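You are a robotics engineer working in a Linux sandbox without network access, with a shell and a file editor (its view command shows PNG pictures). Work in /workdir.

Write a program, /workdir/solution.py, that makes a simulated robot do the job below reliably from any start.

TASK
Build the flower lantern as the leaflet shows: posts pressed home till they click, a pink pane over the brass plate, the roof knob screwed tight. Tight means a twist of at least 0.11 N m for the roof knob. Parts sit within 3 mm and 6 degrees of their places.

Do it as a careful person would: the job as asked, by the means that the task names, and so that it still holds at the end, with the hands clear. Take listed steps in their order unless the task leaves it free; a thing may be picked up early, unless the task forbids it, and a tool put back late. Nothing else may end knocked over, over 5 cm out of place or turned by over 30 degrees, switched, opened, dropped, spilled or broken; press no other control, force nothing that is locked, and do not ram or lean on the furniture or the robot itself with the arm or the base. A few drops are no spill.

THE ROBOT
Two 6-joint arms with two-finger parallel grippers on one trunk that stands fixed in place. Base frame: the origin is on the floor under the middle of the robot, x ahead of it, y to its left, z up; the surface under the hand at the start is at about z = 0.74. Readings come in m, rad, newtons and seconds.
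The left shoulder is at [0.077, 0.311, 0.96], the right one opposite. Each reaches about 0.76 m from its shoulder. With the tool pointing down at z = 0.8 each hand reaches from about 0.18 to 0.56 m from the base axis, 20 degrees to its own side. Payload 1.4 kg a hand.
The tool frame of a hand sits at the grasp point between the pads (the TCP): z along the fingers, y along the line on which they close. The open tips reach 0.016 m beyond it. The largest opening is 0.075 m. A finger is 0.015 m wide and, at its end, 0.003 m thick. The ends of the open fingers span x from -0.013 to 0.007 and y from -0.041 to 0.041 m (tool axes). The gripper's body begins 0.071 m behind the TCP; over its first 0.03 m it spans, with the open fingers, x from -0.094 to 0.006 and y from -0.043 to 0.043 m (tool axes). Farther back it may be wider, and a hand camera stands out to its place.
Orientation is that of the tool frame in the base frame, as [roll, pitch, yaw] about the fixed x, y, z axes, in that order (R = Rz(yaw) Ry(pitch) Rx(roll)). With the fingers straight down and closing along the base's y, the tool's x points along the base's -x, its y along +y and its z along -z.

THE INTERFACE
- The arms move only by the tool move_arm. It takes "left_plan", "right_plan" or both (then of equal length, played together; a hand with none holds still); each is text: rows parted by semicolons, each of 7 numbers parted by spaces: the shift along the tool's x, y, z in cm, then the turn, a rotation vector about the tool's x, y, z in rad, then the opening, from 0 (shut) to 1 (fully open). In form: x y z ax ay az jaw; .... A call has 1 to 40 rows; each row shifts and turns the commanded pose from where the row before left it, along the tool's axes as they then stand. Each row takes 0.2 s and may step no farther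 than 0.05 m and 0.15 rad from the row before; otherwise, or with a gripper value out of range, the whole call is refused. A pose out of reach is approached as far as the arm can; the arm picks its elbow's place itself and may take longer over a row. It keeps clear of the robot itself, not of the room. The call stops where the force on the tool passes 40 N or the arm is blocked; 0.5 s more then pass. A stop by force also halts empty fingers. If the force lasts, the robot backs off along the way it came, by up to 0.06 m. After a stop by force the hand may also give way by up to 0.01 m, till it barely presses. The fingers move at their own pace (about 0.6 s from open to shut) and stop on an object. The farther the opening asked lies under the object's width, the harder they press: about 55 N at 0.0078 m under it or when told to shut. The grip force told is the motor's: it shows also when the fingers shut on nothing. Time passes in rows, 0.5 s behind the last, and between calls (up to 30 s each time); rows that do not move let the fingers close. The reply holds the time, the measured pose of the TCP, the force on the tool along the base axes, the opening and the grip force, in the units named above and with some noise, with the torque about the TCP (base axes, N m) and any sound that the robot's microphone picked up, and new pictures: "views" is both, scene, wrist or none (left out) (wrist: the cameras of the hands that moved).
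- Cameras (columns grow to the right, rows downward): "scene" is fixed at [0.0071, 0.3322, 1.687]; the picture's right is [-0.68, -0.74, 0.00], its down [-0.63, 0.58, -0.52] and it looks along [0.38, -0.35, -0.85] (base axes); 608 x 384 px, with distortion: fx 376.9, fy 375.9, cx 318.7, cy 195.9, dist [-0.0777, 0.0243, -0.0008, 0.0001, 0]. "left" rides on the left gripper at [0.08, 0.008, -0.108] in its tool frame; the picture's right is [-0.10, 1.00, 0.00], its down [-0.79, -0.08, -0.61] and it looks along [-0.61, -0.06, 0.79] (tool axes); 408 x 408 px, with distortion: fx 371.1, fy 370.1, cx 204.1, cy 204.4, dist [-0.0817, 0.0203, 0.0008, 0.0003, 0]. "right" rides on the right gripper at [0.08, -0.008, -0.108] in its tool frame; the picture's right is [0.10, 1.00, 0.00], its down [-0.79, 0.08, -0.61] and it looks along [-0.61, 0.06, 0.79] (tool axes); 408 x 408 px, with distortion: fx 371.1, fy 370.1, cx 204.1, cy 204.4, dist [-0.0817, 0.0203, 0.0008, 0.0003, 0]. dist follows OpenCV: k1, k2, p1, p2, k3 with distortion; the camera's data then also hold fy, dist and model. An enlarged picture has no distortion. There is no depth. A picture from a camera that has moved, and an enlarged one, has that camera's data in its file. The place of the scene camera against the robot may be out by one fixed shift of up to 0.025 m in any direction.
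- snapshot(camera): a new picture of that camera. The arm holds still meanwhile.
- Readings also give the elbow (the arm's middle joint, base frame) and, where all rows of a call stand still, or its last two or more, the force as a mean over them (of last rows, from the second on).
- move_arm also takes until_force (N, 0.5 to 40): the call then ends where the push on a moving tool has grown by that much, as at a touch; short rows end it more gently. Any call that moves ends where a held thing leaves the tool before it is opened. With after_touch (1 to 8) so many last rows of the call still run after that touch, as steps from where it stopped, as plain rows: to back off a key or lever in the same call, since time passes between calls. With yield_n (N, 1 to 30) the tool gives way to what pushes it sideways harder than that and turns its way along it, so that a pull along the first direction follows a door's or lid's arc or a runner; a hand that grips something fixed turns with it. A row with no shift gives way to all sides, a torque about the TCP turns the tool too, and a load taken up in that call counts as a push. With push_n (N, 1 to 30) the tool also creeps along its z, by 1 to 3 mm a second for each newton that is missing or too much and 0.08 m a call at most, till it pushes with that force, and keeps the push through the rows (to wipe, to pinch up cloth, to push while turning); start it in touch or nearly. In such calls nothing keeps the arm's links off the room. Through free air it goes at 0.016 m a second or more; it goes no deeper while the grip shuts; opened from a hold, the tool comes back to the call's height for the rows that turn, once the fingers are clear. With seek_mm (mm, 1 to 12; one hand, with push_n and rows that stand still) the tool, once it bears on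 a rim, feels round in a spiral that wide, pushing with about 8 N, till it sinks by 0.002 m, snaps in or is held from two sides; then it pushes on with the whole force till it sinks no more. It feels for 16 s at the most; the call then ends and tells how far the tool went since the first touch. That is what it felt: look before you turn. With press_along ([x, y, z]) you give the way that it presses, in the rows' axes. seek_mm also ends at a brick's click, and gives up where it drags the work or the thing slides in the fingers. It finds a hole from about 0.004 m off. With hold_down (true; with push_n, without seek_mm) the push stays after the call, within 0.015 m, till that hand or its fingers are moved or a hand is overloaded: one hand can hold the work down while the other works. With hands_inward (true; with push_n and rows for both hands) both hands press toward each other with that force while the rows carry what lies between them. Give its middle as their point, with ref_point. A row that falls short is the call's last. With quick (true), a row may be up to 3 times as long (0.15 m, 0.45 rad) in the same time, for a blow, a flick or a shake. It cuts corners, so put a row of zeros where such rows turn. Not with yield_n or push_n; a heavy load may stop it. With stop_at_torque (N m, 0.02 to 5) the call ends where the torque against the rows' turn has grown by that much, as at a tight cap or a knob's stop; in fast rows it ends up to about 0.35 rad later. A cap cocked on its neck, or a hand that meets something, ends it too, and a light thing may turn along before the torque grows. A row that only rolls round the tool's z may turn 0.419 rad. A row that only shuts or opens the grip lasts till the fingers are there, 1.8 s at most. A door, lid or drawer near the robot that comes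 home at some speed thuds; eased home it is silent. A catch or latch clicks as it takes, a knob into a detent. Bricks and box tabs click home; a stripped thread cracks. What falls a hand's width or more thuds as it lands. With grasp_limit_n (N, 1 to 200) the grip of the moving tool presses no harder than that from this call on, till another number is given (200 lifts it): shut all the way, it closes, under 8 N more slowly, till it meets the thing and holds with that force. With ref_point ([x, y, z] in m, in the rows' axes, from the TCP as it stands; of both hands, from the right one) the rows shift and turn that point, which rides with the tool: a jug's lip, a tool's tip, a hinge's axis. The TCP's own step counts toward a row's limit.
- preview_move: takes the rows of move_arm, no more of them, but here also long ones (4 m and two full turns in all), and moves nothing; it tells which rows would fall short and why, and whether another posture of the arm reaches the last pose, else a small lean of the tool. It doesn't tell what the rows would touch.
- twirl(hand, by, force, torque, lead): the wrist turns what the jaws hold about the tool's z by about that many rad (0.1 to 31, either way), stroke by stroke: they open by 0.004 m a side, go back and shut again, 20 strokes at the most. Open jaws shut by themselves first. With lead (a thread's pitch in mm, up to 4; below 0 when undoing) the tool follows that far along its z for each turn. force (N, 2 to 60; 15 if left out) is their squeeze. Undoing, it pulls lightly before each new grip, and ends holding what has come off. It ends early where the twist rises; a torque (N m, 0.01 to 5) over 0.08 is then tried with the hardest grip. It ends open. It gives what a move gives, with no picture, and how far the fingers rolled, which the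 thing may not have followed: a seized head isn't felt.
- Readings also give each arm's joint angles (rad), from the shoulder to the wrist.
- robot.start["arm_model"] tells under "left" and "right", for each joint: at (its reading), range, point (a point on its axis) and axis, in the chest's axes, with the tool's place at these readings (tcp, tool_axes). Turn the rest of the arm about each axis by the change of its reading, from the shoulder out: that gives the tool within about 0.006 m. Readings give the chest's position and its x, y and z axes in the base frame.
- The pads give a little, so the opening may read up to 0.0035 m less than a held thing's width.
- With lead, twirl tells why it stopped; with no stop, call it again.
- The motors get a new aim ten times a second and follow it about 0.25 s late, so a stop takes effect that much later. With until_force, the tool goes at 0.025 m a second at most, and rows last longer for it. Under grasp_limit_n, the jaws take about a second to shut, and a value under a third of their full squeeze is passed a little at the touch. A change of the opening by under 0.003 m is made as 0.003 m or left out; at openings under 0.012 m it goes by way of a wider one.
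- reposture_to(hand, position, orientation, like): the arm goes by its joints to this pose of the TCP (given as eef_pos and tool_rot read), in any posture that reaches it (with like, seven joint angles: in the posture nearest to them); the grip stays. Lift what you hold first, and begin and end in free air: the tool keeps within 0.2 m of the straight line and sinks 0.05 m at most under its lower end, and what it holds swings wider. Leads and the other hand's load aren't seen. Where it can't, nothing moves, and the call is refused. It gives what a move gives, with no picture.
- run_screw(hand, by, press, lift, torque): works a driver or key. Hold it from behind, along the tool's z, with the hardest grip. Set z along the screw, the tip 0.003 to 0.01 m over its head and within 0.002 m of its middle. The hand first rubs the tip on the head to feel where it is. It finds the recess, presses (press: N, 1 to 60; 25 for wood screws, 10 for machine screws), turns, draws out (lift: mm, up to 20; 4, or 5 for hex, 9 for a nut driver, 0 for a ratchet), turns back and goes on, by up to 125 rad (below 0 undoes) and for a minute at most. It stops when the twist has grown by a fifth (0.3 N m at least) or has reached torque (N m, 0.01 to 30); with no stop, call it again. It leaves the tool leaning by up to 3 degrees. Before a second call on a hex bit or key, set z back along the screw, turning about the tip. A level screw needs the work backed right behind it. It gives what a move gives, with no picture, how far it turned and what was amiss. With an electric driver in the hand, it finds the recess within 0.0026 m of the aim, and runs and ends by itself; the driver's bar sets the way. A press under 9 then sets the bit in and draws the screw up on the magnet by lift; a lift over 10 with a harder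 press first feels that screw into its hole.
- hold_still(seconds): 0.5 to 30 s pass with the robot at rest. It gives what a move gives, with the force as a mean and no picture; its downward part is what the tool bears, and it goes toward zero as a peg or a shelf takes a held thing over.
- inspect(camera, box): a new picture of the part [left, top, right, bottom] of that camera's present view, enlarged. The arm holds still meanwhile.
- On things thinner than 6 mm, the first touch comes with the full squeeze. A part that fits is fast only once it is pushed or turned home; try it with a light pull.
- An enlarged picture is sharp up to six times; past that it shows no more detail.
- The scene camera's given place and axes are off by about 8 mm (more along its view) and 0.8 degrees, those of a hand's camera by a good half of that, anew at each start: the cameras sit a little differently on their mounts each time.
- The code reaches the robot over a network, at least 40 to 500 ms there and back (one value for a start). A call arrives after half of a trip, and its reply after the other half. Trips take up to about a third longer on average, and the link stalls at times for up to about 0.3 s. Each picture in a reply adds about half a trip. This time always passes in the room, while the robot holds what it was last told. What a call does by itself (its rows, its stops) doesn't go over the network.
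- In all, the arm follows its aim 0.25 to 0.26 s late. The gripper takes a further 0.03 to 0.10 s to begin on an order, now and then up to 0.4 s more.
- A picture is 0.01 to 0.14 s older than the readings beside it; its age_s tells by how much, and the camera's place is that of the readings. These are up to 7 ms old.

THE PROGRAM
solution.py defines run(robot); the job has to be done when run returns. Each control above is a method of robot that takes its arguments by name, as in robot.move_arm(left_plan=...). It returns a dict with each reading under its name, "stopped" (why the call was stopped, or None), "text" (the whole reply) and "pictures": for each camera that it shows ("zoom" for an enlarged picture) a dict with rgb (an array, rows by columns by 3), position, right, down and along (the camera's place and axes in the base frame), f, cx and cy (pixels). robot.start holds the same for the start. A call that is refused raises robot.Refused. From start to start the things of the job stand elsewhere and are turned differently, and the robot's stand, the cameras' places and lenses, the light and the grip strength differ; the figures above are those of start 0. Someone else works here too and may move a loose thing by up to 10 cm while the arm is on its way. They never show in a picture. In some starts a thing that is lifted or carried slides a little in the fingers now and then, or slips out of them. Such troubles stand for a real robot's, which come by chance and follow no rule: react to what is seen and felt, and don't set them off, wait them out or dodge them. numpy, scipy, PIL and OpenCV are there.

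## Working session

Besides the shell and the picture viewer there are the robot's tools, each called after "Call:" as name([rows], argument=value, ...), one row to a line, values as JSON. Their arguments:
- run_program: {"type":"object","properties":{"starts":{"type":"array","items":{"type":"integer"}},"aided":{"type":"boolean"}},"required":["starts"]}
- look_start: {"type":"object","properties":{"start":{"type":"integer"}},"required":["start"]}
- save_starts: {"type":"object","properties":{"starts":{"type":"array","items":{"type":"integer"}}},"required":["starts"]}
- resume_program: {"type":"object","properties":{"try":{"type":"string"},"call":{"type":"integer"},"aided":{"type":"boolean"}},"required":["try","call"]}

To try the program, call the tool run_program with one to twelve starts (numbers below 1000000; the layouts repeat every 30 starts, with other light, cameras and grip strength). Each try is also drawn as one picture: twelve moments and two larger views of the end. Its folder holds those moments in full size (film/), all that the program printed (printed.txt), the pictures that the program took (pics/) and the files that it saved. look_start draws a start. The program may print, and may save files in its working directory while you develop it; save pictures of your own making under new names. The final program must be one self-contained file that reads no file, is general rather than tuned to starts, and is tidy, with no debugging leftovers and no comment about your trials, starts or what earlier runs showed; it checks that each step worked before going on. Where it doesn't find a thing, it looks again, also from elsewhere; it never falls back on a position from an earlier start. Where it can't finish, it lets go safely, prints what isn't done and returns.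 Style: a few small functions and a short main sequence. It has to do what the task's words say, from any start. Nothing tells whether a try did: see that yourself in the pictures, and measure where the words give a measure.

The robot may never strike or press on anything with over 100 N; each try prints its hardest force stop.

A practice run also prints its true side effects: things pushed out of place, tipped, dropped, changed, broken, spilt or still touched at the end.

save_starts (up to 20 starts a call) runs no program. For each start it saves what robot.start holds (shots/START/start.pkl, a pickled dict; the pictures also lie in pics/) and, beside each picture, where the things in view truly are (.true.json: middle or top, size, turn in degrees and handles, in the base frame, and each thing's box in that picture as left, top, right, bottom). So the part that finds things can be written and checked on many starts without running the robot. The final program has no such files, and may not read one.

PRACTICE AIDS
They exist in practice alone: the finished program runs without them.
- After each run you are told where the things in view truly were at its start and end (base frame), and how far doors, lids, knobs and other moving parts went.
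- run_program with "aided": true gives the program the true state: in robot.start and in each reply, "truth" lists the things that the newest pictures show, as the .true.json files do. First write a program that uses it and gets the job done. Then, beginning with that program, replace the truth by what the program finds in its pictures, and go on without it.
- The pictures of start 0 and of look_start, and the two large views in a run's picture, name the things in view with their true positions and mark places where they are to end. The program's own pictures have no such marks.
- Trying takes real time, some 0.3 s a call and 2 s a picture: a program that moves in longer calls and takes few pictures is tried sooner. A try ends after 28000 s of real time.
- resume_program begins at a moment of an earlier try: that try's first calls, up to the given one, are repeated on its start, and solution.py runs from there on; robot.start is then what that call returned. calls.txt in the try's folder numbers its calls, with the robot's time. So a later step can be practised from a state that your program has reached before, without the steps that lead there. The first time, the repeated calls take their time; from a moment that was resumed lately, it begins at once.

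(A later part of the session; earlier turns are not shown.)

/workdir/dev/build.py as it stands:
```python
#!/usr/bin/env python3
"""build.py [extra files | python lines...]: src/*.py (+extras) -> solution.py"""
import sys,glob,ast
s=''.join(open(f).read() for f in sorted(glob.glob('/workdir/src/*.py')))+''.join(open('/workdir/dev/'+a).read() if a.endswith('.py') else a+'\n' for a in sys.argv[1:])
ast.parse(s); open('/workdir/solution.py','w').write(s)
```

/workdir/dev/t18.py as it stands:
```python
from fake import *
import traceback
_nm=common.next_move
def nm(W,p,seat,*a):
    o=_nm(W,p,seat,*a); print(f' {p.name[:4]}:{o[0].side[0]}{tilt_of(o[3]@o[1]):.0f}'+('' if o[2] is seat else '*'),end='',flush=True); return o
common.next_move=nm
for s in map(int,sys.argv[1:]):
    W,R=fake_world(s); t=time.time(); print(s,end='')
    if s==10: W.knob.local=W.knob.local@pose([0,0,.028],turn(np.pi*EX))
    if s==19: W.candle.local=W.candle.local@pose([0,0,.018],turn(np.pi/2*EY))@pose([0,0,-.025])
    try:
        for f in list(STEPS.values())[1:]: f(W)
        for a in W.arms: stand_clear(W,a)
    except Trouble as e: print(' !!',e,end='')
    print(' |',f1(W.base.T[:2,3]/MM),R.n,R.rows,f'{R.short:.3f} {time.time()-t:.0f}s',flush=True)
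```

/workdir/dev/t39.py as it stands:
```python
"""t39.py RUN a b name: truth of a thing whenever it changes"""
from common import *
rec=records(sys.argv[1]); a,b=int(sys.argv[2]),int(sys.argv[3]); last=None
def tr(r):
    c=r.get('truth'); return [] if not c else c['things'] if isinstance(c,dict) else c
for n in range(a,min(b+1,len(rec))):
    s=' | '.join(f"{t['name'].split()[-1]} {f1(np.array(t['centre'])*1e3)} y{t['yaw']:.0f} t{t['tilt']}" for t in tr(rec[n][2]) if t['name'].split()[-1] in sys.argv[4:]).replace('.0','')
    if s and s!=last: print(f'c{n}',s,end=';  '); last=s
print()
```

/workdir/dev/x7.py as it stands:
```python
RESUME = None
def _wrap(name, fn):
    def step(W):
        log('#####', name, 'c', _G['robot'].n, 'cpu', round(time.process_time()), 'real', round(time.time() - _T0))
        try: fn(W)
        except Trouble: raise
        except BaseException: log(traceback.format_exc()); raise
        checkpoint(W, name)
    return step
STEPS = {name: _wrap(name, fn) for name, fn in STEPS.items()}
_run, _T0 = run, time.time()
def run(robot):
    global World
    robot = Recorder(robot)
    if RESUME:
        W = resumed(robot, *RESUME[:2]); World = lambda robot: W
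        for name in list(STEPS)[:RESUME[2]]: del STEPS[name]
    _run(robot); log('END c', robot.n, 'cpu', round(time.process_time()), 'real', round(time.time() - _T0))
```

```bash
cd /workdir/dev && export OMP_NUM_THREADS=1; (timeout 200 python3 t18.py 4 > /tmp/a.txt 2>&1 & timeout 200 python3 t18.py 19 > /tmp/b.txt 2>&1; wait); cat /tmp/a.txt /tmp/b.txt | tail -20; grep -n "lacks" ../src/*.py *.py | head; cd .. && rm -rf src_050 && cp -r src src_050 && cd dev && ./build.py dbg.py tr.py x7.py
```

```text
4 cup:l20 cand:l20 roof:r20 knob:r10 base:r20 post:l40 post:l20 post:l30 post:l10 pane:r10 pane:r10 pane:r10 pane:r10 fram:l20 roof:r20 knob:r-0 | -125.0,-134.3 307 2202 0.000 28s
19 cup:r-0 cand:l-50* cand:r10 knob:l10 base:r10 post:r40 post:l20 post:l30 post:l10 pane:r10 pane:r10 pane:r10 pane:r10 fram:l20 roof:r10 knob:r-0 | -125.0,-34.3 310 2238 0.014 26s
```

Call:
run_program(starts=[102,103,105,106,107,108,110,111,112,114,115,117], aided=true)

```text
start 102: the program ran to its end; ended at 1213 s after 700 calls; force stops 0; side effects: none; picture: runs/050_start102/film.png
truly, at the start (base frame, m): candle cup middle [0.454, 0.024, 0.758], turned 173.0 degrees; battery candle middle [0.392, -0.217, 0.778], turned 36.0 degrees; flower pane middle [0.536, -0.251, 0.797], turned 0.0 degrees; flower pane middle [0.536, -0.311, 0.797], turned 0.0 degrees; flower pane middle [0.536, -0.431, 0.797], turned 0.0 degrees; flower pane middle [0.536, -0.371, 0.797], turned 0.0 degrees; top frame middle [0.369, 0.204, 0.753], turned 146.0 degrees; lantern roof middle [0.379, -0.487, 0.782], turned -176.0 degrees; lantern post middle [0.553, 0.23, 0.807], turned -90.0 degrees; lantern post middle [0.553, 0.17, 0.807], turned -90.0 degrees; lantern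 post middle [0.553, 0.11, 0.807], turned -90.0 degrees; lantern post middle [0.553, 0.05, 0.807], turned -90.0 degrees; roof knob middle [0.308, -0.018, 0.762], turned 90.0 degrees; lantern base middle [0.493, -0.1, 0.763], turned -90.0 degrees; work board middle [0.448, -0.1, 0.753], turned -90.0 degrees
truly, at the end (base frame, m): flower pane middle [0.413, -0.166, 0.821], turned 89.0 degrees; flower pane middle [0.368, -0.21, 0.821], turned -1.0 degrees; flower pane middle [0.324, -0.165, 0.821], turned 89.0 degrees; top frame middle [0.369, -0.165, 0.878], turned 178.0 degrees; lantern roof middle [0.369, -0.165, 0.911], turned 177.0 degrees; lantern post middle [0.325, -0.119, 0.821], turned 178.0 degrees; lantern post middle [0.323, -0.209, 0.821], turned 178.0 degrees; lantern post middle [0.413, -0.211, 0.821], turned -91.0 degrees; roof knob middle [0.369, -0.165, 0.952], turned 161.0 degrees; lantern base middle [0.369, -0.165, 0.763], turned -91.0 degrees; work board middle [0.448, -0.1, 0.753], turned -90.0 degrees
Trying again, as the post does not sit in its place.
The lantern is built.

start 103: the program ran to its end; ended at 1393 s after 741 calls; force stops 0; side effects: none; picture: runs/050_start103/film.png
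truly, at the start (base frame, m): candle cup middle [0.279, -0.124, 0.754], turned 175.0 degrees; battery candle middle [0.468, -0.203, 0.778], turned -105.0 degrees; flower pane middle [0.536, -0.252, 0.797], turned 0.0 degrees; flower pane middle [0.536, -0.312, 0.797], turned 0.0 degrees; flower pane middle [0.536, -0.432, 0.797], turned 0.0 degrees; flower pane middle [0.536, -0.372, 0.797], turned 0.0 degrees; top frame middle [0.425, 0.224, 0.753], turned -13.0 degrees; lantern roof middle [0.396, -0.497, 0.781], turned -23.0 degrees; lantern post middle [0.553, 0.23, 0.807], turned -90.0 degrees; lantern post middle [0.553, 0.17, 0.807], turned -90.0 degrees; lantern post middle [0.553, 0.11, 0.807], turned -90.0 degrees; lantern post middle [0.553, 0.05, 0.807], turned -90.0 degrees; roof knob middle [0.302, -0.036, 0.762], turned 49.0 degrees; lantern base middle [0.493, -0.1, 0.763], turned -90.0 degrees; work board middle [0.448, -0.1, 0.753], turned -90.0 degrees
truly, at the end (base frame, m): battery candle middle [0.371, -0.116, 0.806], turned -31.0 degrees; flower pane middle [0.415, -0.116, 0.821], turned 90.0 degrees; flower pane middle [0.37, -0.162, 0.821], turned 0.0 degrees; flower pane middle [0.325, -0.116, 0.821], turned 90.0 degrees; top frame middle [0.37, -0.116, 0.878], turned -1.0 degrees; lantern roof middle [0.37, -0.117, 0.911], turned -2.0 degrees; lantern post middle [0.325, -0.071, 0.821], turned 180.0 degrees; lantern post middle [0.324, -0.161, 0.821], turned 179.0 degrees; lantern post middle [0.415, -0.072, 0.821], turned 180.0 degrees; lantern post middle [0.414, -0.162, 0.821], turned 180.0 degrees; roof knob middle [0.37, -0.117, 0.952], turned 123.0 degrees; lantern base middle [0.37, -0.116, 0.763], turned -90.0 degrees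; work board middle [0.448, -0.1, 0.753], turned -90.0 degrees
Trying again, as the cup is not where it was.
The lantern is built.

start 105: the program ran to its end; ended at 1164 s after 717 calls; force stops 0; side effects: none; picture: runs/050_start105/film.png
truly, at the start (base frame, m): candle cup middle [0.395, 0.221, 0.758], turned -142.0 degrees; battery candle middle [0.302, 0.133, 0.778], turned -131.0 degrees; flower pane middle [0.536, -0.152, 0.797], turned 0.0 degrees; flower pane middle [0.536, -0.212, 0.797], turned 0.0 degrees; flower pane middle [0.536, -0.332, 0.797], turned 0.0 degrees; flower pane middle [0.536, -0.272, 0.797], turned 0.0 degrees; top frame middle [0.378, 0.371, 0.753], turned 110.0 degrees; lantern roof middle [0.335, -0.255, 0.783], turned -96.0 degrees; lantern post middle [0.553, 0.33, 0.807], turned -90.0 degrees; lantern post middle [0.553, 0.27, 0.807], turned -90.0 degrees; lantern post middle [0.553, 0.21, 0.807], turned -90.0 degrees; lantern post middle [0.553, 0.15, 0.807], turned -90.0 degrees; lantern base middle [0.493, 0.0, 0.763], turned -90.0 degrees; work board middle [0.448, 0.0, 0.753], turned -90.0 degrees
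truly, at the end (base frame, m): flower pane middle [0.414, -0.128, 0.821], turned 89.0 degrees; flower pane middle [0.369, -0.173, 0.821], turned -1.0 degrees; flower pane middle [0.324, -0.127, 0.821], turned 89.0 degrees; top frame middle [0.369, -0.128, 0.878], turned 88.0 degrees; lantern roof middle [0.369, -0.128, 0.911], turned -93.0 degrees; lantern post middle [0.325, -0.082, 0.821], turned 179.0 degrees; lantern post middle [0.323, -0.172, 0.821], turned 179.0 degrees; lantern post middle [0.413, -0.174, 0.821], turned 178.0 degrees; roof knob middle [0.369, -0.128, 0.952], turned 163.0 degrees; lantern base middle [0.369, -0.128, 0.763], turned -91.0 degrees
The lantern is built.

start 106: the program ran to its end; ended at 1329 s after 766 calls; force stops 0; side effects: none; picture: runs/050_start106/film.png
truly, at the start (base frame, m): candle cup middle [0.328, -0.101, 0.758], turned -80.0 degrees; battery candle middle [0.503, 0.157, 0.778], turned -13.0 degrees; flower pane middle [0.536, -0.202, 0.797], turned 0.0 degrees; flower pane middle [0.536, -0.262, 0.797], turned 0.0 degrees; flower pane middle [0.536, -0.382, 0.797], turned 0.0 degrees; flower pane middle [0.536, -0.322, 0.797], turned 0.0 degrees; top frame middle [0.438, 0.278, 0.753], turned -166.0 degrees; lantern roof middle [0.383, -0.394, 0.783], turned -126.0 degrees; lantern post middle [0.553, 0.28, 0.807], turned -90.0 degrees; lantern post middle [0.553, 0.22, 0.807], turned -90.0 degrees; lantern post middle [0.553, 0.16, 0.807], turned -90.0 degrees; lantern post middle [0.553, 0.1, 0.807], turned -90.0 degrees; roof knob middle [0.443, -0.2, 0.762], turned 139.0 degrees; work board middle [0.448, -0.05, 0.753], turned -90.0 degrees; lantern base middle [0.493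, -0.05, 0.763], turned -90.0 degrees
truly, at the end (base frame, m): battery candle middle [0.37, -0.154, 0.806], turned -42.0 degrees; flower pane middle [0.413, -0.152, 0.821], turned 91.0 degrees; flower pane middle [0.367, -0.108, 0.821], turned 1.0 degrees; flower pane middle [0.37, -0.198, 0.821], turned 1.0 degrees; flower pane middle [0.324, -0.154, 0.821], turned 91.0 degrees; top frame middle [0.369, -0.154, 0.878], turned -180.0 degrees; lantern roof middle [0.369, -0.154, 0.911], turned -91.0 degrees; lantern post middle [0.323, -0.11, 0.821], turned -179.0 degrees; lantern post middle [0.325, -0.2, 0.821], turned -179.0 degrees; lantern post middle [0.413, -0.108, 0.821], turned -179.0 degrees; lantern post middle [0.415, -0.198, 0.821], turned -179.0 degrees; roof knob middle [0.369, -0.154, 0.952], turned 138.0 degrees; lantern base middle [0.369, -0.154, 0.763], turned -89.0 degrees
Trying again, as the roof is not where it was.
The lantern is built.

start 107: the program ran to its end; ended at 1023 s after 656 calls; force stops 0; side effects: none; picture: runs/050_start107/film.png
truly, at the start (base frame, m): candle cup middle [0.229, 0.083, 0.754], turned 118.0 degrees; battery candle middle [0.301, 0.116, 0.778], turned 24.0 degrees; flower pane middle [0.486, -0.201, 0.797], turned 0.0 degrees; flower pane middle [0.486, -0.261, 0.797], turned 0.0 degrees; flower pane middle [0.486, -0.381, 0.797], turned 0.0 degrees; flower pane middle [0.486, -0.321, 0.797], turned 0.0 degrees; top frame middle [0.364, 0.303, 0.753], turned 43.0 degrees; lantern roof middle [0.352, -0.309, 0.783], turned -98.0 degrees; lantern post middle [0.503, 0.28, 0.807], turned -90.0 degrees; lantern post middle [0.503, 0.22, 0.807], turned -90.0 degrees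; lantern post middle [0.503, 0.16, 0.807], turned -90.0 degrees; lantern post middle [0.503, 0.1, 0.807], turned -90.0 degrees; roof knob middle [0.313, -0.074, 0.762], turned -117.0 degrees; lantern base middle [0.443, -0.05, 0.763], turned -90.0 degrees; work board middle [0.398, -0.05, 0.753], turned -90.0 degrees; lantern leaflet middle [0.729, 0.02, 0.873], turned -105.0 degrees
truly, at the end (base frame, m): battery candle middle [0.318, -0.075, 0.806], turned -8.0 degrees; flower pane middle [0.363, -0.077, 0.821], turned 89.0 degrees; flower pane middle [0.319, -0.032, 0.821], turned -1.0 degrees; flower pane middle [0.317, -0.121, 0.821], turned -2.0 degrees; flower pane middle [0.273, -0.075, 0.821], turned 89.0 degrees; top frame middle [0.319, -0.077, 0.878], turned -1.0 degrees; lantern roof middle [0.319, -0.077, 0.911], turned -93.0 degrees; lantern post middle [0.275, -0.03, 0.821], turned 178.0 degrees; lantern post middle [0.273, -0.12, 0.821], turned 179.0 degrees; lantern post middle [0.365, -0.032, 0.821], turned 179.0 degrees; lantern post middle [0.363, -0.122, 0.821], turned 179.0 degrees; roof knob middle [0.319, -0.077, 0.952], turned -91.0 degrees; lantern base middle [0.319, -0.076, 0.763], turned -91.0 degrees
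The lantern is built.

start 108: the program ran to its end; ended at 1077 s after 640 calls; force stops 0; side effects: none; picture: runs/050_start108/film.png
truly, at the start (base frame, m): candle cup middle [0.607, -0.212, 0.756], turned -153.0 degrees; battery candle middle [0.386, -0.211, 0.778], turned -77.0 degrees; flower pane middle [0.536, -0.351, 0.797], turned 0.0 degrees; flower pane middle [0.536, -0.411, 0.797], turned 0.0 degrees; flower pane middle [0.536, -0.531, 0.797], turned 0.0 degrees; flower pane middle [0.536, -0.471, 0.797], turned 0.0 degrees; top frame middle [0.381, 0.159, 0.753], turned -99.0 degrees; lantern roof middle [0.387, -0.528, 0.783], turned -91.0 degrees; lantern post middle [0.553, 0.07, 0.807], turned -90.0 degrees; lantern post middle [0.553, 0.01, 0.807], turned -90.0 degrees; lantern post middle [0.553, -0.05, 0.807], turned -90.0 degrees; roof knob middle [0.367, -0.368, 0.762], turned 61.0 degrees; work board middle [0.448, -0.2, 0.753], turned -90.0 degrees; lantern base middle [0.493, -0.2, 0.763], turned -90.0 degrees
truly, at the end (base frame, m): candle cup middle [0.369, -0.117, 0.782], turned -151.0 degrees; battery candle middle [0.37, -0.116, 0.806], turned -76.0 degrees; flower pane middle [0.413, -0.115, 0.821], turned 92.0 degrees; flower pane middle [0.366, -0.072, 0.821], turned 1.0 degrees; flower pane middle [0.323, -0.119, 0.821], turned 92.0 degrees; top frame middle [0.368, -0.117, 0.878], turned 91.0 degrees; lantern roof middle [0.368, -0.117, 0.911], turned -90.0 degrees; lantern post middle [0.322, -0.074, 0.821], turned -178.0 degrees; lantern post middle [0.325, -0.164, 0.821], turned -178.0 degrees; lantern post middle [0.412, -0.071, 0.821], turned -178.0 degrees; lantern post middle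 [0.415, -0.161, 0.821], turned -88.0 degrees; roof knob middle [0.368, -0.117, 0.952], turned -164.0 degrees; work board middle [0.448, -0.2, 0.753], turned -90.0 degrees; lantern base middle [0.368, -0.117, 0.763], turned -88.0 degrees
The lantern is built.

start 110: the program ran to its end; ended at 1171 s after 691 calls; force stops 0; side effects: none; picture: runs/050_start110/film.png
truly, at the start (base frame, m): candle cup middle [0.422, 0.226, 0.758], turned -113.0 degrees; battery candle middle [0.337, 0.123, 0.778], turned -166.0 degrees; flower pane middle [0.536, -0.102, 0.797], turned 0.0 degrees; flower pane middle [0.536, -0.162, 0.797], turned 0.0 degrees; flower pane middle [0.536, -0.282, 0.797], turned 0.0 degrees; flower pane middle [0.536, -0.222, 0.797], turned 0.0 degrees; top frame middle [0.445, 0.408, 0.753], turned -59.0 degrees; lantern roof middle [0.348, -0.218, 0.783], turned 36.0 degrees; lantern post middle [0.553, 0.38, 0.807], turned -90.0 degrees; lantern post middle [0.553, 0.32, 0.807], turned -90.0 degrees; lantern post middle [0.553, 0.26, 0.807], turned -90.0 degrees; lantern post middle [0.553, 0.2, 0.807], turned -90.0 degrees; roof knob middle [0.283, 0.139, 0.754], turned -18.0 degrees; work board middle [0.448, 0.05, 0.753], turned -90.0 degrees; lantern base middle [0.493, 0.05, 0.763], turned -90.0 degrees
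truly, at the end (base frame, m): flower pane middle [0.367, -0.191, 0.821], turned 1.0 degrees; flower pane middle [0.321, -0.147, 0.821], turned 90.0 degrees; top frame middle [0.366, -0.146, 0.878], turned -91.0 degrees; lantern roof middle [0.366, -0.146, 0.911], turned -2.0 degrees; lantern post middle [0.321, -0.102, 0.821], turned -180.0 degrees; lantern post middle [0.321, -0.192, 0.821], turned -179.0 degrees; lantern post middle [0.411, -0.191, 0.821], turned -179.0 degrees; roof knob middle [0.366, -0.146, 0.952], turned 100.0 degrees; lantern base middle [0.366, -0.146, 0.763], turned -90.0 degrees
Trying again, as the roof is not where it was.
The lantern is built.

start 111: the program ran to its end; ended at 1233 s after 792 calls; force stops 0; side effects: none; picture: runs/050_start111/film.png
truly, at the start (base frame, m): candle cup middle [0.367, -0.002, 0.758], turned -114.0 degrees; battery candle middle [0.381, -0.214, 0.778], turned -108.0 degrees; flower pane middle [0.536, -0.252, 0.797], turned 0.0 degrees; flower pane middle [0.536, -0.312, 0.797], turned 0.0 degrees; flower pane middle [0.536, -0.432, 0.797], turned 0.0 degrees; flower pane middle [0.536, -0.372, 0.797], turned 0.0 degrees; top frame middle [0.441, 0.175, 0.753], turned 22.0 degrees; lantern roof middle [0.347, -0.406, 0.783], turned -21.0 degrees; lantern post middle [0.553, 0.23, 0.807], turned -90.0 degrees; lantern post middle [0.553, 0.17, 0.807], turned -90.0 degrees; lantern post middle [0.553, 0.11, 0.807], turned -90.0 degrees; lantern post middle [0.553, 0.05, 0.807], turned -90.0 degrees; roof knob middle [0.365, -0.071, 0.762], turned 54.0 degrees
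truly, at the end (base frame, m): flower pane middle [0.37, -0.101, 0.821], turned 0.0 degrees; flower pane middle [0.37, -0.191, 0.821], turned 0.0 degrees; flower pane middle [0.324, -0.146, 0.821], turned 90.0 degrees; top frame middle [0.438, 0.175, 0.753], turned 22.0 degrees; lantern roof middle [0.366, -0.138, 0.908], turned 122.0 degrees; lantern post middle [0.325, -0.101, 0.821], turned -180.0 degrees; lantern post middle [0.325, -0.191, 0.821], turned 180.0 degrees; lantern post middle [0.415, -0.101, 0.821], turned -90.0 degrees; lantern post middle [0.415, -0.191, 0.821], turned -180.0 degrees; roof knob middle [0.366, -0.138, 0.954], turned 93.0 degrees; lantern base middle [0.37, -0.146, 0.763], turned -90.0 degrees; work board middle [0.448, -0.1, 0.753], turned -90.0 degrees
Trying again, as the candle is not where it was.
Trying again, as the left arm found no free way.
Trying again, as the frame slipped out of the fingers.
Trying again, as the knob or the roof has come out of its place.
Trying again, as the knob or the roof has come out of its place.
Trying again, as the knob or the roof has come out of its place.
Stopped, as the knob or the roof has come out of its place. Not done: knob.

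start 112: the program ran to its end; ended at 1123 s after 723 calls; force stops 0; side effects: none; picture: runs/050_start112/film.png
truly, at the start (base frame, m): candle cup middle [0.286, 0.102, 0.755], turned 60.0 degrees; battery candle middle [0.404, 0.138, 0.778], turned 54.0 degrees; flower pane middle [0.536, -0.252, 0.797], turned 0.0 degrees; flower pane middle [0.536, -0.312, 0.797], turned 0.0 degrees; flower pane middle [0.536, -0.432, 0.797], turned 0.0 degrees; flower pane middle [0.536, -0.372, 0.797], turned 0.0 degrees; top frame middle [0.367, 0.271, 0.753], turned 1.0 degrees; lantern roof middle [0.341, -0.439, 0.783], turned 98.0 degrees; lantern post middle [0.553, 0.23, 0.807], turned -90.0 degrees; lantern post middle [0.553, 0.17, 0.807], turned -90.0 degrees; lantern post middle [0.553, 0.11, 0.807], turned -90.0 degrees; lantern post middle [0.553, 0.05, 0.807], turned -90.0 degrees; roof knob middle [0.615, -0.153, 0.754], turned 63.0 degrees; lantern base middle [0.493, -0.1, 0.763], turned -90.0 degrees; work board middle [0.448, -0.1, 0.753], turned -90.0 degrees
truly, at the end (base frame, m): flower pane middle [0.414, -0.163, 0.821], turned 89.0 degrees; flower pane middle [0.37, -0.118, 0.821], turned -1.0 degrees; flower pane middle [0.369, -0.208, 0.821], turned -1.0 degrees; flower pane middle [0.324, -0.162, 0.821], turned 89.0 degrees; top frame middle [0.369, -0.163, 0.878], turned -2.0 degrees; lantern roof middle [0.37, -0.163, 0.911], turned 87.0 degrees; lantern post middle [0.325, -0.117, 0.821], turned 179.0 degrees; lantern post middle [0.324, -0.207, 0.821], turned 178.0 degrees; lantern post middle [0.415, -0.118, 0.821], turned -180.0 degrees; lantern post middle [0.414, -0.208, 0.821], turned -91.0 degrees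; roof knob middle [0.37, -0.163, 0.952], turned -135.0 degrees; lantern base middle [0.369, -0.163, 0.763], turned -91.0 degrees; work board middle [0.448, -0.1, 0.753], turned -90.0 degrees
Trying again, as the post does not sit in its place.
The lantern is built.

start 114: the program ran to its end; ended at 1077 s after 696 calls; force stops 0; side effects: lantern frame is still touched; picture: runs/050_start114/film.png
truly, at the start (base frame, m): candle cup middle [0.317, 0.021, 0.758], turned 144.0 degrees; battery candle middle [0.347, -0.22, 0.778], turned 32.0 degrees; flower pane middle [0.536, -0.252, 0.797], turned 0.0 degrees; flower pane middle [0.536, -0.312, 0.797], turned 0.0 degrees; flower pane middle [0.536, -0.432, 0.797], turned 0.0 degrees; flower pane middle [0.536, -0.372, 0.797], turned 0.0 degrees; top frame middle [0.414, 0.214, 0.753], turned -51.0 degrees; lantern roof middle [0.349, -0.464, 0.783], turned 158.0 degrees; lantern post middle [0.553, 0.23, 0.807], turned -90.0 degrees; lantern post middle [0.553, 0.17, 0.807], turned -90.0 degrees; lantern post middle [0.553, 0.11, 0.807], turned -90.0 degrees; lantern post middle [0.553, 0.05, 0.807], turned -90.0 degrees; roof knob middle [0.349, -0.282, 0.762], turned 176.0 degrees; lantern base middle [0.493, -0.1, 0.763], turned -90.0 degrees; work board middle [0.448, -0.1, 0.753], turned -90.0 degrees
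truly, at the end (base frame, m): candle cup middle [0.372, -0.156, 0.782], turned 128.0 degrees; battery candle middle [0.372, -0.155, 0.806], turned 45.0 degrees; flower pane middle [0.416, -0.157, 0.821], turned 89.0 degrees; flower pane middle [0.372, -0.111, 0.821], turned -1.0 degrees; flower pane middle [0.37, -0.201, 0.821], turned -1.0 degrees; flower pane middle [0.326, -0.155, 0.821], turned 89.0 degrees; top frame middle [0.255, 0.362, 0.762], turned -1.0 degrees; lantern roof middle [0.349, -0.465, 0.783], turned 158.0 degrees; lantern post middle [0.327, -0.11, 0.821], turned 179.0 degrees; lantern post middle [0.326, -0.2, 0.821], turned 180.0 degrees; lantern post middle [0.417, -0.111, 0.821], turned 179.0 degrees; lantern post middle [0.415, -0.201, 0.821], turned 180.0 degrees; roof knob middle [0.409, -0.351, 0.762], turned 176.0 degrees; lantern base middle [0.371, -0.156, 0.763], turned -91.0 degrees; work board middle [0.448, -0.101, 0.753], turned -90.0 degrees
Trying again, as the frame did not go into its place.
Trying again, as no arm can bring the frame to its place.
Trying again, as no arm can bring the frame to its place.
Trying again, as no arm can bring the frame to its place.
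Stopped, as no arm can bring the frame to its place. Not done: frame and roof, knob.

start 115: the program ran to its end; ended at 1219 s after 792 calls; force stops 0; side effects: none; picture: runs/050_start115/film.png
truly, at the start (base frame, m): candle cup middle [0.294, 0.092, 0.757], turned -12.0 degrees; battery candle middle [0.345, -0.229, 0.778], turned -144.0 degrees; flower pane middle [0.536, -0.352, 0.797], turned 0.0 degrees; flower pane middle [0.536, -0.532, 0.797], turned 0.0 degrees; flower pane middle [0.536, -0.472, 0.797], turned 0.0 degrees; top frame middle [0.454, 0.103, 0.753], turned 79.0 degrees; lantern roof middle [0.353, -0.418, 0.783], turned 54.0 degrees; lantern post middle [0.553, 0.13, 0.807], turned -90.0 degrees; lantern post middle [0.553, 0.07, 0.807], turned -90.0 degrees; lantern post middle [0.553, 0.01, 0.807], turned -90.0 degrees; lantern post middle [0.553, -0.05, 0.807], turned -90.0 degrees; roof knob middle [0.328, -0.154, 0.762], turned 56.0 degrees; lantern base middle [0.493, -0.2, 0.763], turned -90.0 degrees; work board middle [0.448, -0.2, 0.753], turned -90.0 degrees; lantern leaflet middle [0.763, -0.224, 0.873], turned -89.0 degrees
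truly, at the end (base frame, m): candle cup middle [0.368, -0.162, 0.782], turned -58.0 degrees; battery candle middle [0.367, -0.162, 0.806], turned -145.0 degrees; flower pane middle [0.413, -0.164, 0.821], turned 89.0 degrees; flower pane middle [0.37, -0.118, 0.821], turned -2.0 degrees; flower pane middle [0.368, -0.208, 0.821], turned -1.0 degrees; flower pane middle [0.323, -0.162, 0.821], turned 89.0 degrees; top frame middle [0.369, -0.163, 0.878], turned -2.0 degrees; lantern roof middle [0.369, -0.163, 0.911], turned 87.0 degrees; lantern post middle [0.325, -0.116, 0.821], turned 178.0 degrees; lantern post middle [0.322, -0.206, 0.821], turned 179.0 degrees; lantern post middle [0.415, -0.119, 0.821], turned 178.0 degrees; lantern post middle [0.412, -0.209, 0.821], turned -91.0 degrees; roof knob middle [0.369, -0.163, 0.952], turned 128.0 degrees; lantern base middle [0.369, -0.162, 0.763], turned -91.0 degrees; work board middle [0.448, -0.2, 0.753], turned -90.0 degrees
The lantern is built.

start 117: the program ran to its end; ended at 1072 s after 725 calls; force stops 0; side effects: none; picture: runs/050_start117/film.png
truly, at the start (base frame, m): candle cup middle [0.556, -0.117, 0.756], turned -57.0 degrees; battery candle middle [0.378, 0.122, 0.778], turned 176.0 degrees; flower pane middle [0.486, -0.252, 0.797], turned 0.0 degrees; flower pane middle [0.486, -0.312, 0.797], turned 0.0 degrees; flower pane middle [0.486, -0.432, 0.797], turned 0.0 degrees; flower pane middle [0.486, -0.372, 0.797], turned 0.0 degrees; top frame middle [0.393, 0.264, 0.753], turned 110.0 degrees; lantern roof middle [0.318, -0.276, 0.783], turned 29.0 degrees; lantern post middle [0.503, 0.23, 0.807], turned -90.0 degrees; lantern post middle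 [0.503, 0.17, 0.807], turned -90.0 degrees; lantern post middle [0.503, 0.11, 0.807], turned -90.0 degrees; lantern post middle [0.503, 0.05, 0.807], turned -90.0 degrees; roof knob middle [0.454, -0.212, 0.762], turned -123.0 degrees; work board middle [0.398, -0.1, 0.753], turned -90.0 degrees; lantern base middle [0.443, -0.1, 0.763], turned -90.0 degrees
truly, at the end (base frame, m): battery candle middle [0.32, -0.073, 0.806], turned 160.0 degrees; flower pane middle [0.364, -0.073, 0.821], turned 89.0 degrees; flower pane middle [0.317, -0.118, 0.821], turned -2.0 degrees; flower pane middle [0.273, -0.072, 0.821], turned 89.0 degrees; top frame middle [0.319, -0.073, 0.878], turned 88.0 degrees; lantern roof middle [0.319, -0.073, 0.911], turned -3.0 degrees; lantern post middle [0.275, -0.027, 0.821], turned 178.0 degrees; lantern post middle [0.273, -0.117, 0.821], turned 178.0 degrees; lantern post middle [0.365, -0.028, 0.821], turned 179.0 degrees; lantern post middle [0.363, -0.118, 0.821], turned 179.0 degrees; roof knob middle [0.319, -0.073, 0.952], turned -96.0 degrees; work board middle [0.398, -0.1, 0.753], turned -90.0 degrees; lantern base middle [0.319, -0.072, 0.763], turned -91.0 degrees
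The lantern is built.
```

```bash
cd /workdir/dev; ./lg 050_start111 "##### frame" 75 165 | grep -v "look_from"; python3 t39.py 050_start111 500 640 frame | cut -c1-900
```

```text
##### frame and roof c 629 cpu 259 real 2672
== frame c 629 t 845.1
  chose left  tilt 20.0 -3.1,46.4,19.4 headings 22.4,0
  n0631 pick l board 77/82  .2,-.3,.2,.1,.2,0
  settled frame .88 0,.3,.2,.2,-.1,.2
  n0637 pick l board 53/56  .4,-.3,0,.1,.1,0
    c639 move_arm {} stopped in row 3 (left hand): the held thing left the tool; the commanded pose is now the measured one
  SAID Trying again, as the frame slipped out of the fingers. c 639
  FIND ['frame'] c 639
  settled frame .26 -6.9,2.0,-.7,-.1,.9,.5
  settled frame .73 0,.3,-.1,-.5,-.2,-.2
  settled frame .63 .2,-.4,.6,4.7,.1,-.1
  settled frame .75 -123.2,-45.5,123.2,0,-.9,-1.1
  settled frame .00 -123.2,-45.5,131.2,0,0,0
  located frame lead .52 1.28 3 on base -123.3,-45.5,128.7 lean .9 yaw -1.1
##### frame and roof c 647 cpu 263 real 2704
== frame c 647 t 874.2
  FINAL frame 0,.4,-.8,0,-.8,-1.1
== roof c 647 t 874.2
  chose right  tilt 10.0 -1.6,0,61.0 headings -21.1,-1.1
  n0649 pick r board 127/128  .3,.5,.1,-.1,.1,.1
  settled roof .73 .1,-.2,-.2,.2,0,0
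  n0654 pick r board 87/89  .6,1.1,.1,-.2,.1,-.1
  picked True .0269 .5,.1,-.2,-.2,.3,.1
  n0658 watch r board 136/156  .4,.5,-.1,-.1,.1,-.1 | frame 0/0 0,0,0,0,0,0 | base 0/0 0,0,0,0,0,0 | roof 99/144 0,0,0,0,0,0
  n0665 watch r board 135/141  0,0,.1,0,0,0 | frame 0/0 0,0,0,0,0,0 | base 0/0 0,0,0,0,0,0 | roof 110/170 0,0,0,-.1,.1,0
  aligned .3,-.5,9.5,-.1,.1,0 3.0,1.9,-.1
  pushed 5 -1.0,-.2,.9,-.2,.1,.1 1.2,-.1,.3
  pushed 5 -.7,-.6,-2.4,-.1,0,.1 3.3,.7,6.7
  SHIFTED -.8,0,0,.1,.9,.2
  n0669 watch r board 134/141  -.2,0,-.4,0,-.1,.1 | frame 0/0 0,0,0,0,0,0 | base 0/0 0,0,0,0,0,0 | roof 107/147 0,0,0,0,0,0
  entered -1.3,-.6,-2.1,0,.8,.2 3.3,.7,6.7
  sunk -1.3,-.6,-2.1,0,.8,.2 3.3,.7,6.7
  n0673 release r board 219/231  -.1,-.3,.2,.1,0,.1 | frame 0/0 0,0,0,0,0,0 | base 0/0 0,0,0,0,0,0
  settled roof .67 -.5,0,-.5,0,0,-.1
  FINAL roof -1.3,-.3,-1.8,.1,.7,.2
##### knob c 673 cpu 267 real 2756
  chose right  tilt 0 0,0,28.0 headings 60.5,119.1
  n0674 pick r board 120/136  -.7,-.8,-.1,.1,-.2,.1
  settled knob .68 .1,-.4,.1,0,0,0
  n0678 pick r board 85/93  -.3,-.1,.1,0,0,0
  picked True .0261 -.9,0,-.6,0,-.2,-.2
  n0682 watch r board 109/128  -1.2,0,-.1,0,-.1,-.2 | roof 110/140 .3,-.3,0,0,0,0 | base 0/0 0,0,0,0,0,0 | knob 21/25 0,0,0,0,0,0
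  n0688 watch r board 108/124  0,-.2,.4,0,-.1,0 | roof 137/190 -.1,0,0,0,0,0 | base 0/0 0,0,0,0,0,0 | knob 44/50 0,.1,.1,.1,-.1,0
  aligned -.4,-.2,11.2,.1,-.2,0 2.7,1.2,.2
  pushed 5 -.5,-.4,5.5,-.1,-.3,0 4.9,2.5,6.2
  n0691 watch r board 96/112  -.1,0,-.5,.1,0,0 | roof 108/138 .1,-.5,0,0,0,0 | base 0/0 0,0,0,0,0,0 | knob 23/25 0,0,0,0,0,0
  entered 0,-.1,6.0,-.1,-.3,0 4.9,2.5,6.2
  rolled -189.0 False [-.02, -.26, .02] 1.7,1.3,6.7
  n0695 regrip r board 85/91  .5,0,-.2,.1,0,.2 | roof 24/139 0,.3,0,0,0,-1.6 | base 0/3 0,0,0,0,0,0 | knob 7/38 0,0,.1,0,0,0
  SAID Trying again, as the knob or the roof has come out of its place. c 695
  FIND ['knob', 'base', 'roof'] c 695
  settled base .70 -4.9,1.8,-.4,0,.1,-6.5
  located base lead 1.00 1.00 3 on None -128.0,-44.2,11.5 lean .1 yaw -6.5
  settled roof .73 .1,.1,-.1,0,0,0
  located roof lead 1.00 1.00 6 on frame -128.8,-44.3,155.8 lean .1 yaw -9.0
  settled knob 1.06 .1,.2,-.2,.4,0,0
  settled knob 1.06 .1,.2,5.4,.4,0,0
  settled knob 1.04 .1,.1,5.6,.5,-.1,0
  settled knob .42 1.3,1.3,-.2,-2.7,3.2,-.7
  settled knob .49 -.7,-.3,-1.2,3.4,.5,0
  settled knob .72 -218.0,-35.5,-8.4,128.7,-2.5,-67.7
  settled knob .53 -192.6,-36.7,-102.6,147.8,-.1,-1.4
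c500 frame 441,175,753 y22 t0;  c637 frame 441,174,754 y22 t0;  c639 frame 438,175,753 y22 t0;  
```

```bash
cd /workdir/dev && ./lg 050_start114 "##### frame" 120 165 | grep -v "look_from\|settled base" | head -75; python3 t39.py 050_start114 480 696 frame | cut -c1-2500
```

```text
##### frame and roof c 554 cpu 234 real 2470
== frame c 554 t 797.5
  chose left  tilt 20.0 46.4,3.1,19.4 headings -50.8,-.3
  n0556 pick l board 169/176  -.8,.9,-.3,-.1,-.2,-.1
  settled frame .92 0,.4,.4,-.2,.2,-.1
  n0560 pick l board 112/117  -.8,.2,.1,-.1,-.1,.1
  picked True .0281 -.6,0,-1.2,-.1,0,.1
  n0564 watch l board 173/181  0,1.3,.5,-.2,.3,-.1 | base 0/0 0,0,0,0,0,-.1 | frame 117/124 0,0,0,0,0,0
  n0574 watch l board 171/182  .4,1.1,.4,-.2,.1,0 | base 1/1 0,0,0,0,0,0 | frame 158/186 .1,-.1,.1,0,-.1,.1
  n0580 watch l board 166/175  1.2,.1,.4,0,.3,.1 | base 1/2 0,0,0,0,0,0 | frame 154/186 .1,0,.1,0,-.1,0
  n0588 watch l board 165/178  1.4,0,.1,0,.2,.2 | base 3/4 0,0,0,0,0,0 | frame 153/186 .1,0,.1,0,-.1,0
  n0592 watch l board 169/179  .3,.4,1.2,-.2,0,0 | base 0/2 0,0,0,0,0,0 | frame 154/186 .1,0,.1,0,-.1,0
  n0602 watch l board 167/177  .3,.6,.6,-.1,.1,.1 | base 0/2 0,0,0,0,0,0 | frame 151/185 .1,0,.1,0,-.1,0
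  aligned -.1,1.7,9.0,.2,-.3,-.1 1.7,-2.8,.9
  pushed 5 -1.1,1.0,7.4,-.1,0,-.2 .6,-1.6,3.9
  pushed 5 -1.2,.9,7.2,-.2,.1,-.1 3.6,-3.7,8.5
  n0607 watch l board 161/167  -.3,.5,-.4,0,.1,-.1 | base 3/12 0,0,0,0,0,0 | frame 110/123 0,0,0,0,0,0
  n0612 watch l board 169/178  .7,0,.2,0,.2,.1 | base 1/5 -.1,0,0,0,0,.1 | frame 155/185 .1,0,0,-.1,-.1,0
  n0620 watch l board 161/177  .8,.3,.4,-.1,.2,.1 | base 1/1 0,0,0,0,0,0 | frame 154/185 .1,0,.1,0,-.1,0
  aligned .5,.5,11.3,0,.1,0 1.6,-2.1,.6
    c623 move_arm {'push_n': 5, 'seek_mm': 4} the left tool went since the first touch: [.0013, -.0001, -.0004]
  pushed 5 -.6,2.0,5.9,.4,-.6,-1.0 1.0,-1.3,8.1
  SHIFTED -.1,.5,.8,-.2,.5,-.4
  n0624 watch l board 153/159  -1.5,1.6,.2,-.3,-.2,-.2 | base 1/1 0,0,0,0,0,0 | frame 103/121 0,0,0,0,.1,-.1
  n0630 watch l board 169/176  1.1,.2,.6,-.1,.2,.1 | base 1/2 0,0,0,0,0,0 | frame 153/185 .1,0,.1,-.1,-.1,0
  n0634 watch l board 173/181  0,.1,.1,0,.1,0 | base 1/2 -.1,0,0,0,0,0 | frame 151/185 .1,0,.1,0,-.1,0
  aligned -.1,-.2,10.4,-.1,-.1,.2 -2.1,3.8,-3.1
    c637 move_arm {'push_n': 5, 'seek_mm': 4} the left tool went since the first touch: [-.0007, -.0002, -.0003]
  pushed 5 1.5,-.1,6.8,.4,.8,-.6 -7.4,6.7,4.4
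    c638 move_arm {'push_n': 5, 'seek_mm': 4} the left tool went since the first touch: [.0013, -.0005, -.0003]
  pushed 5 .4,-1.3,6.2,.1,.1,-.2 -.7,-1.2,9.8
  n0639 watch l board 152/158  .9,-.4,-.9,.1,.1,.2 | base 1/1 0,0,0,0,0,0 | frame 109/121 0,0,0,-.1,-.1,0
  n0647 watch l board 164/177  .1,.7,.4,-.1,.2,.1 | base 2/2 0,0,0,0,0,0 | frame 155/185 .1,0,.1,-.1,-.1,0
  n0654 watch l board 168/175  .4,.9,1.0,-.2,.2,0 | base 0/0 0,0,0,0,0,0 | frame 154/185 .1,0,.1,0,-.1,0
  aligned .6,-.7,9.5,.3,-.3,0 4.5,-4.7,.9
    c657 move_arm {'push_n': 5, 'seek_mm': 4} the left tool went since the first touch: [.0007, .0004, -.0004]
  pushed 5 1.8,-2.8,5.6,.1,-.1,-.2 1.2,-3.8,12.6
  n0658 watch l board 151/159  .4,-.6,-.7,.1,-.1,.2 | base 1/1 0,0,0,0,0,0 | frame 110/121 0,0,0,0,0,0
  SHIFTED 0,-.9,-.7,.1,-.1,.1
  n0666 watch l board 168/177  .1,.8,.4,-.1,.1,0 | base 2/2 0,0,0,0,0,0 | frame 146/185 .1,0,.1,0,-.1,0
  n0671 watch l board 171/181  -.2,.7,.7,-.1,0,0 | base 2/2 0,0,0,0,0,0 | frame 149/185 .1,0,.1,-.1,-.1,0
  n0680 watch l board 167/176  0,.4,.3,-.1,.1,0 | base 2/2 -.1,0,0,0,0,.1 | frame 154/185 .1,0,.1,0,-.1,0
  aligned .6,.1,10.6,.1,-.1,-.2 -3.8,5.3,-2.3
    c683 move_arm {'push_n': 5, 'seek_mm': 4} the left tool went since the first touch: [.0004, .0006, -.0003]
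  pushed 5 1.5,-.2,5.6,.5,-.2,-.4 2.2,-3.4,12.0
  n0684 watch l board 161/167  -.4,.1,-.7,0,-.1,0 | base 0/0 0,0,0,0,0,0 | frame 98/121 0,0,0,-.1,0,0
  SAID Trying again, as the frame did not go into its place. c 687
  FIND ['base', 'frame'] c 687
  located base lead 1.00 1.00 3 on None -122.0,-55.0,11.7 lean .1 yaw -1.0
== aside frame c 694
##### frame and roof c 694 cpu 270 real 2995
== frame c 694 t 1033.6
  SAID Trying again, as no arm can bring the frame to its place. c 694
  FIND ['frame'] c 694
== aside frame c 694
##### frame and roof c 694 cpu 275 real 3001
== frame c 694 t 1033.6
  SAID Trying again, as no arm can bring the frame to its place. c 694
  FIND ['frame'] c 694
== aside frame c 694
##### frame and roof c 694 cpu 280 real 3006
== frame c 694 t 1033.6
  SAID Trying again, as no arm can bring the frame to its place. c 694
  FIND ['frame'] c 694
== aside frame c 694
##### frame and roof c 694 cpu 285 real 3012
== frame c 694 t 1033.6
  SAID Stopped, as no arm can bring the frame to its place. Not done: frame and roof, knob. c 694
== aside frame c 694
    c695 move_arm {'until_force': 8} left hand out of reach, approached as far as the arm can: row 8 (row 8: the arm would meet the robot's body; short by .015 m and
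END c 696 cpu 290 real 3068
c480 frame 414,213,753 y-51 t0;  c560 frame 415,214,754 y-51 t0;  c562 frame 415,214,771 y-51 t0;  c563 frame 370,-154,899 y-1 t0;  c565 frame 370,-155,891 y0 t1;  c566 frame 369,-154,886 y0 t0;  c567 frame 370,-154,887 y0 t0;  c568 frame 370,-155,887 y0 t0;  c569 frame 371,-157,890 y0 t0;  c570 frame 370,-156,888 y-1 t0;  c572 frame 369,-154,885 y-1 t0;  c573 frame 370,-155,890 y0 t0;  c577 frame 368,-154,886 y0 t1;  c578 frame 368,-154,886 y0 t0;  c579 frame 368,-154,886 y-1 t0;  c583 frame 368,-154,887 y-1 t0;  c584 frame 368,-154,888 y-1 t0;  c585 frame 370,-156,892 y0 t1;  c586 frame 369,-154,888 y0 t0;  c587 frame 369,-153,886 y0 t0;  c591 frame 371,-151,886 y0 t0;  c595 frame 371,-151,887 y0 t0;  c596 frame 372,-150,888 y0 t0;  c597 frame 372,-150,890 y0 t0;  c598 frame 373,-151,891 y0 t0;  c599 frame 372,-150,888 y0 t0;  c600 frame 372,-151,889 y0 t0;  c601 frame 371,-149,887 y0 t0;  c605 frame 372,-150,886 y0 t0;  c609 frame 372,-151,887 y0 t0;  c611 frame 372,-150,888 y0 t0;  c616 frame 372,-148,886 y0 t0;  c618 frame 372,-147,889 y0 t0;  c623 frame 373,-147,886 y-1 t0;  c625 frame 373,-148,886 y-1 t0;  c626 frame 374,-149,886 y-1 t0;  c627 frame 374,-150,886 y-1 t0;  c628 frame 374,-149,886 y0 t0;  c629 frame 373,-148,886 y0 t0;  c633 frame 373,-148,888 y0 t0;  c637 frame 371,-148,886 y-1 t1;  c638 frame 372,-148,886 y-1 t0;  c640 frame 373,-148,886 y-1 t0;  c641 frame 373,-149,886 y-1 t0;  c642 frame 374,-149,886 y-1 t0;  c643 frame 374,-149,886 y0 t0;  c644 frame 374,-148,886 y0 t0;  c645 frame 373,-147,889 y0 t0;  c646 frame 373,-147,888 y0 t0;  c650 frame 374,-147,887 y0 t0;  c651 frame 373,-147,886 y0 t0;  c652 frame 373,-148,888 y0 t0;  c653 frame 373,-147,888 y0 t0;  c654 frame 372,-147,887 y0 t0;  c657 frame 373,-147,886 y-1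 t0;  c660 frame 373,-148,886 y-1 t0;  c661 frame 374,-148,886 y-1 t0;  c662 frame 374,-148,886 y0 t0;  c665 frame 373,-147,888 y0 t0;  c667 frame 374,-147,888 y0 t0;  c669 frame 373,-146,886 y0 t0;  c670 frame 373,-147,888 y0 t0;  c674 frame 372,-147,888 y0 t0;  c676 frame 373,-148,890 y0 t1;  c677 frame 372,-147,888 y0 t0;  c678 frame 372,-148,888 y0 t0;  c679 frame 372,-147,889 y0 t0;  c683 frame 371,-146,886 y-1 t0;  c685 frame 373,-148,886 y-1 t0;  c687 frame 374,-149,891 y0 t0;  c688 frame 258,365,972 y-1 t17;  c695 frame 253,362,761 y-1 t11;  c696 frame 255,362,762 y-1 t11;  
```

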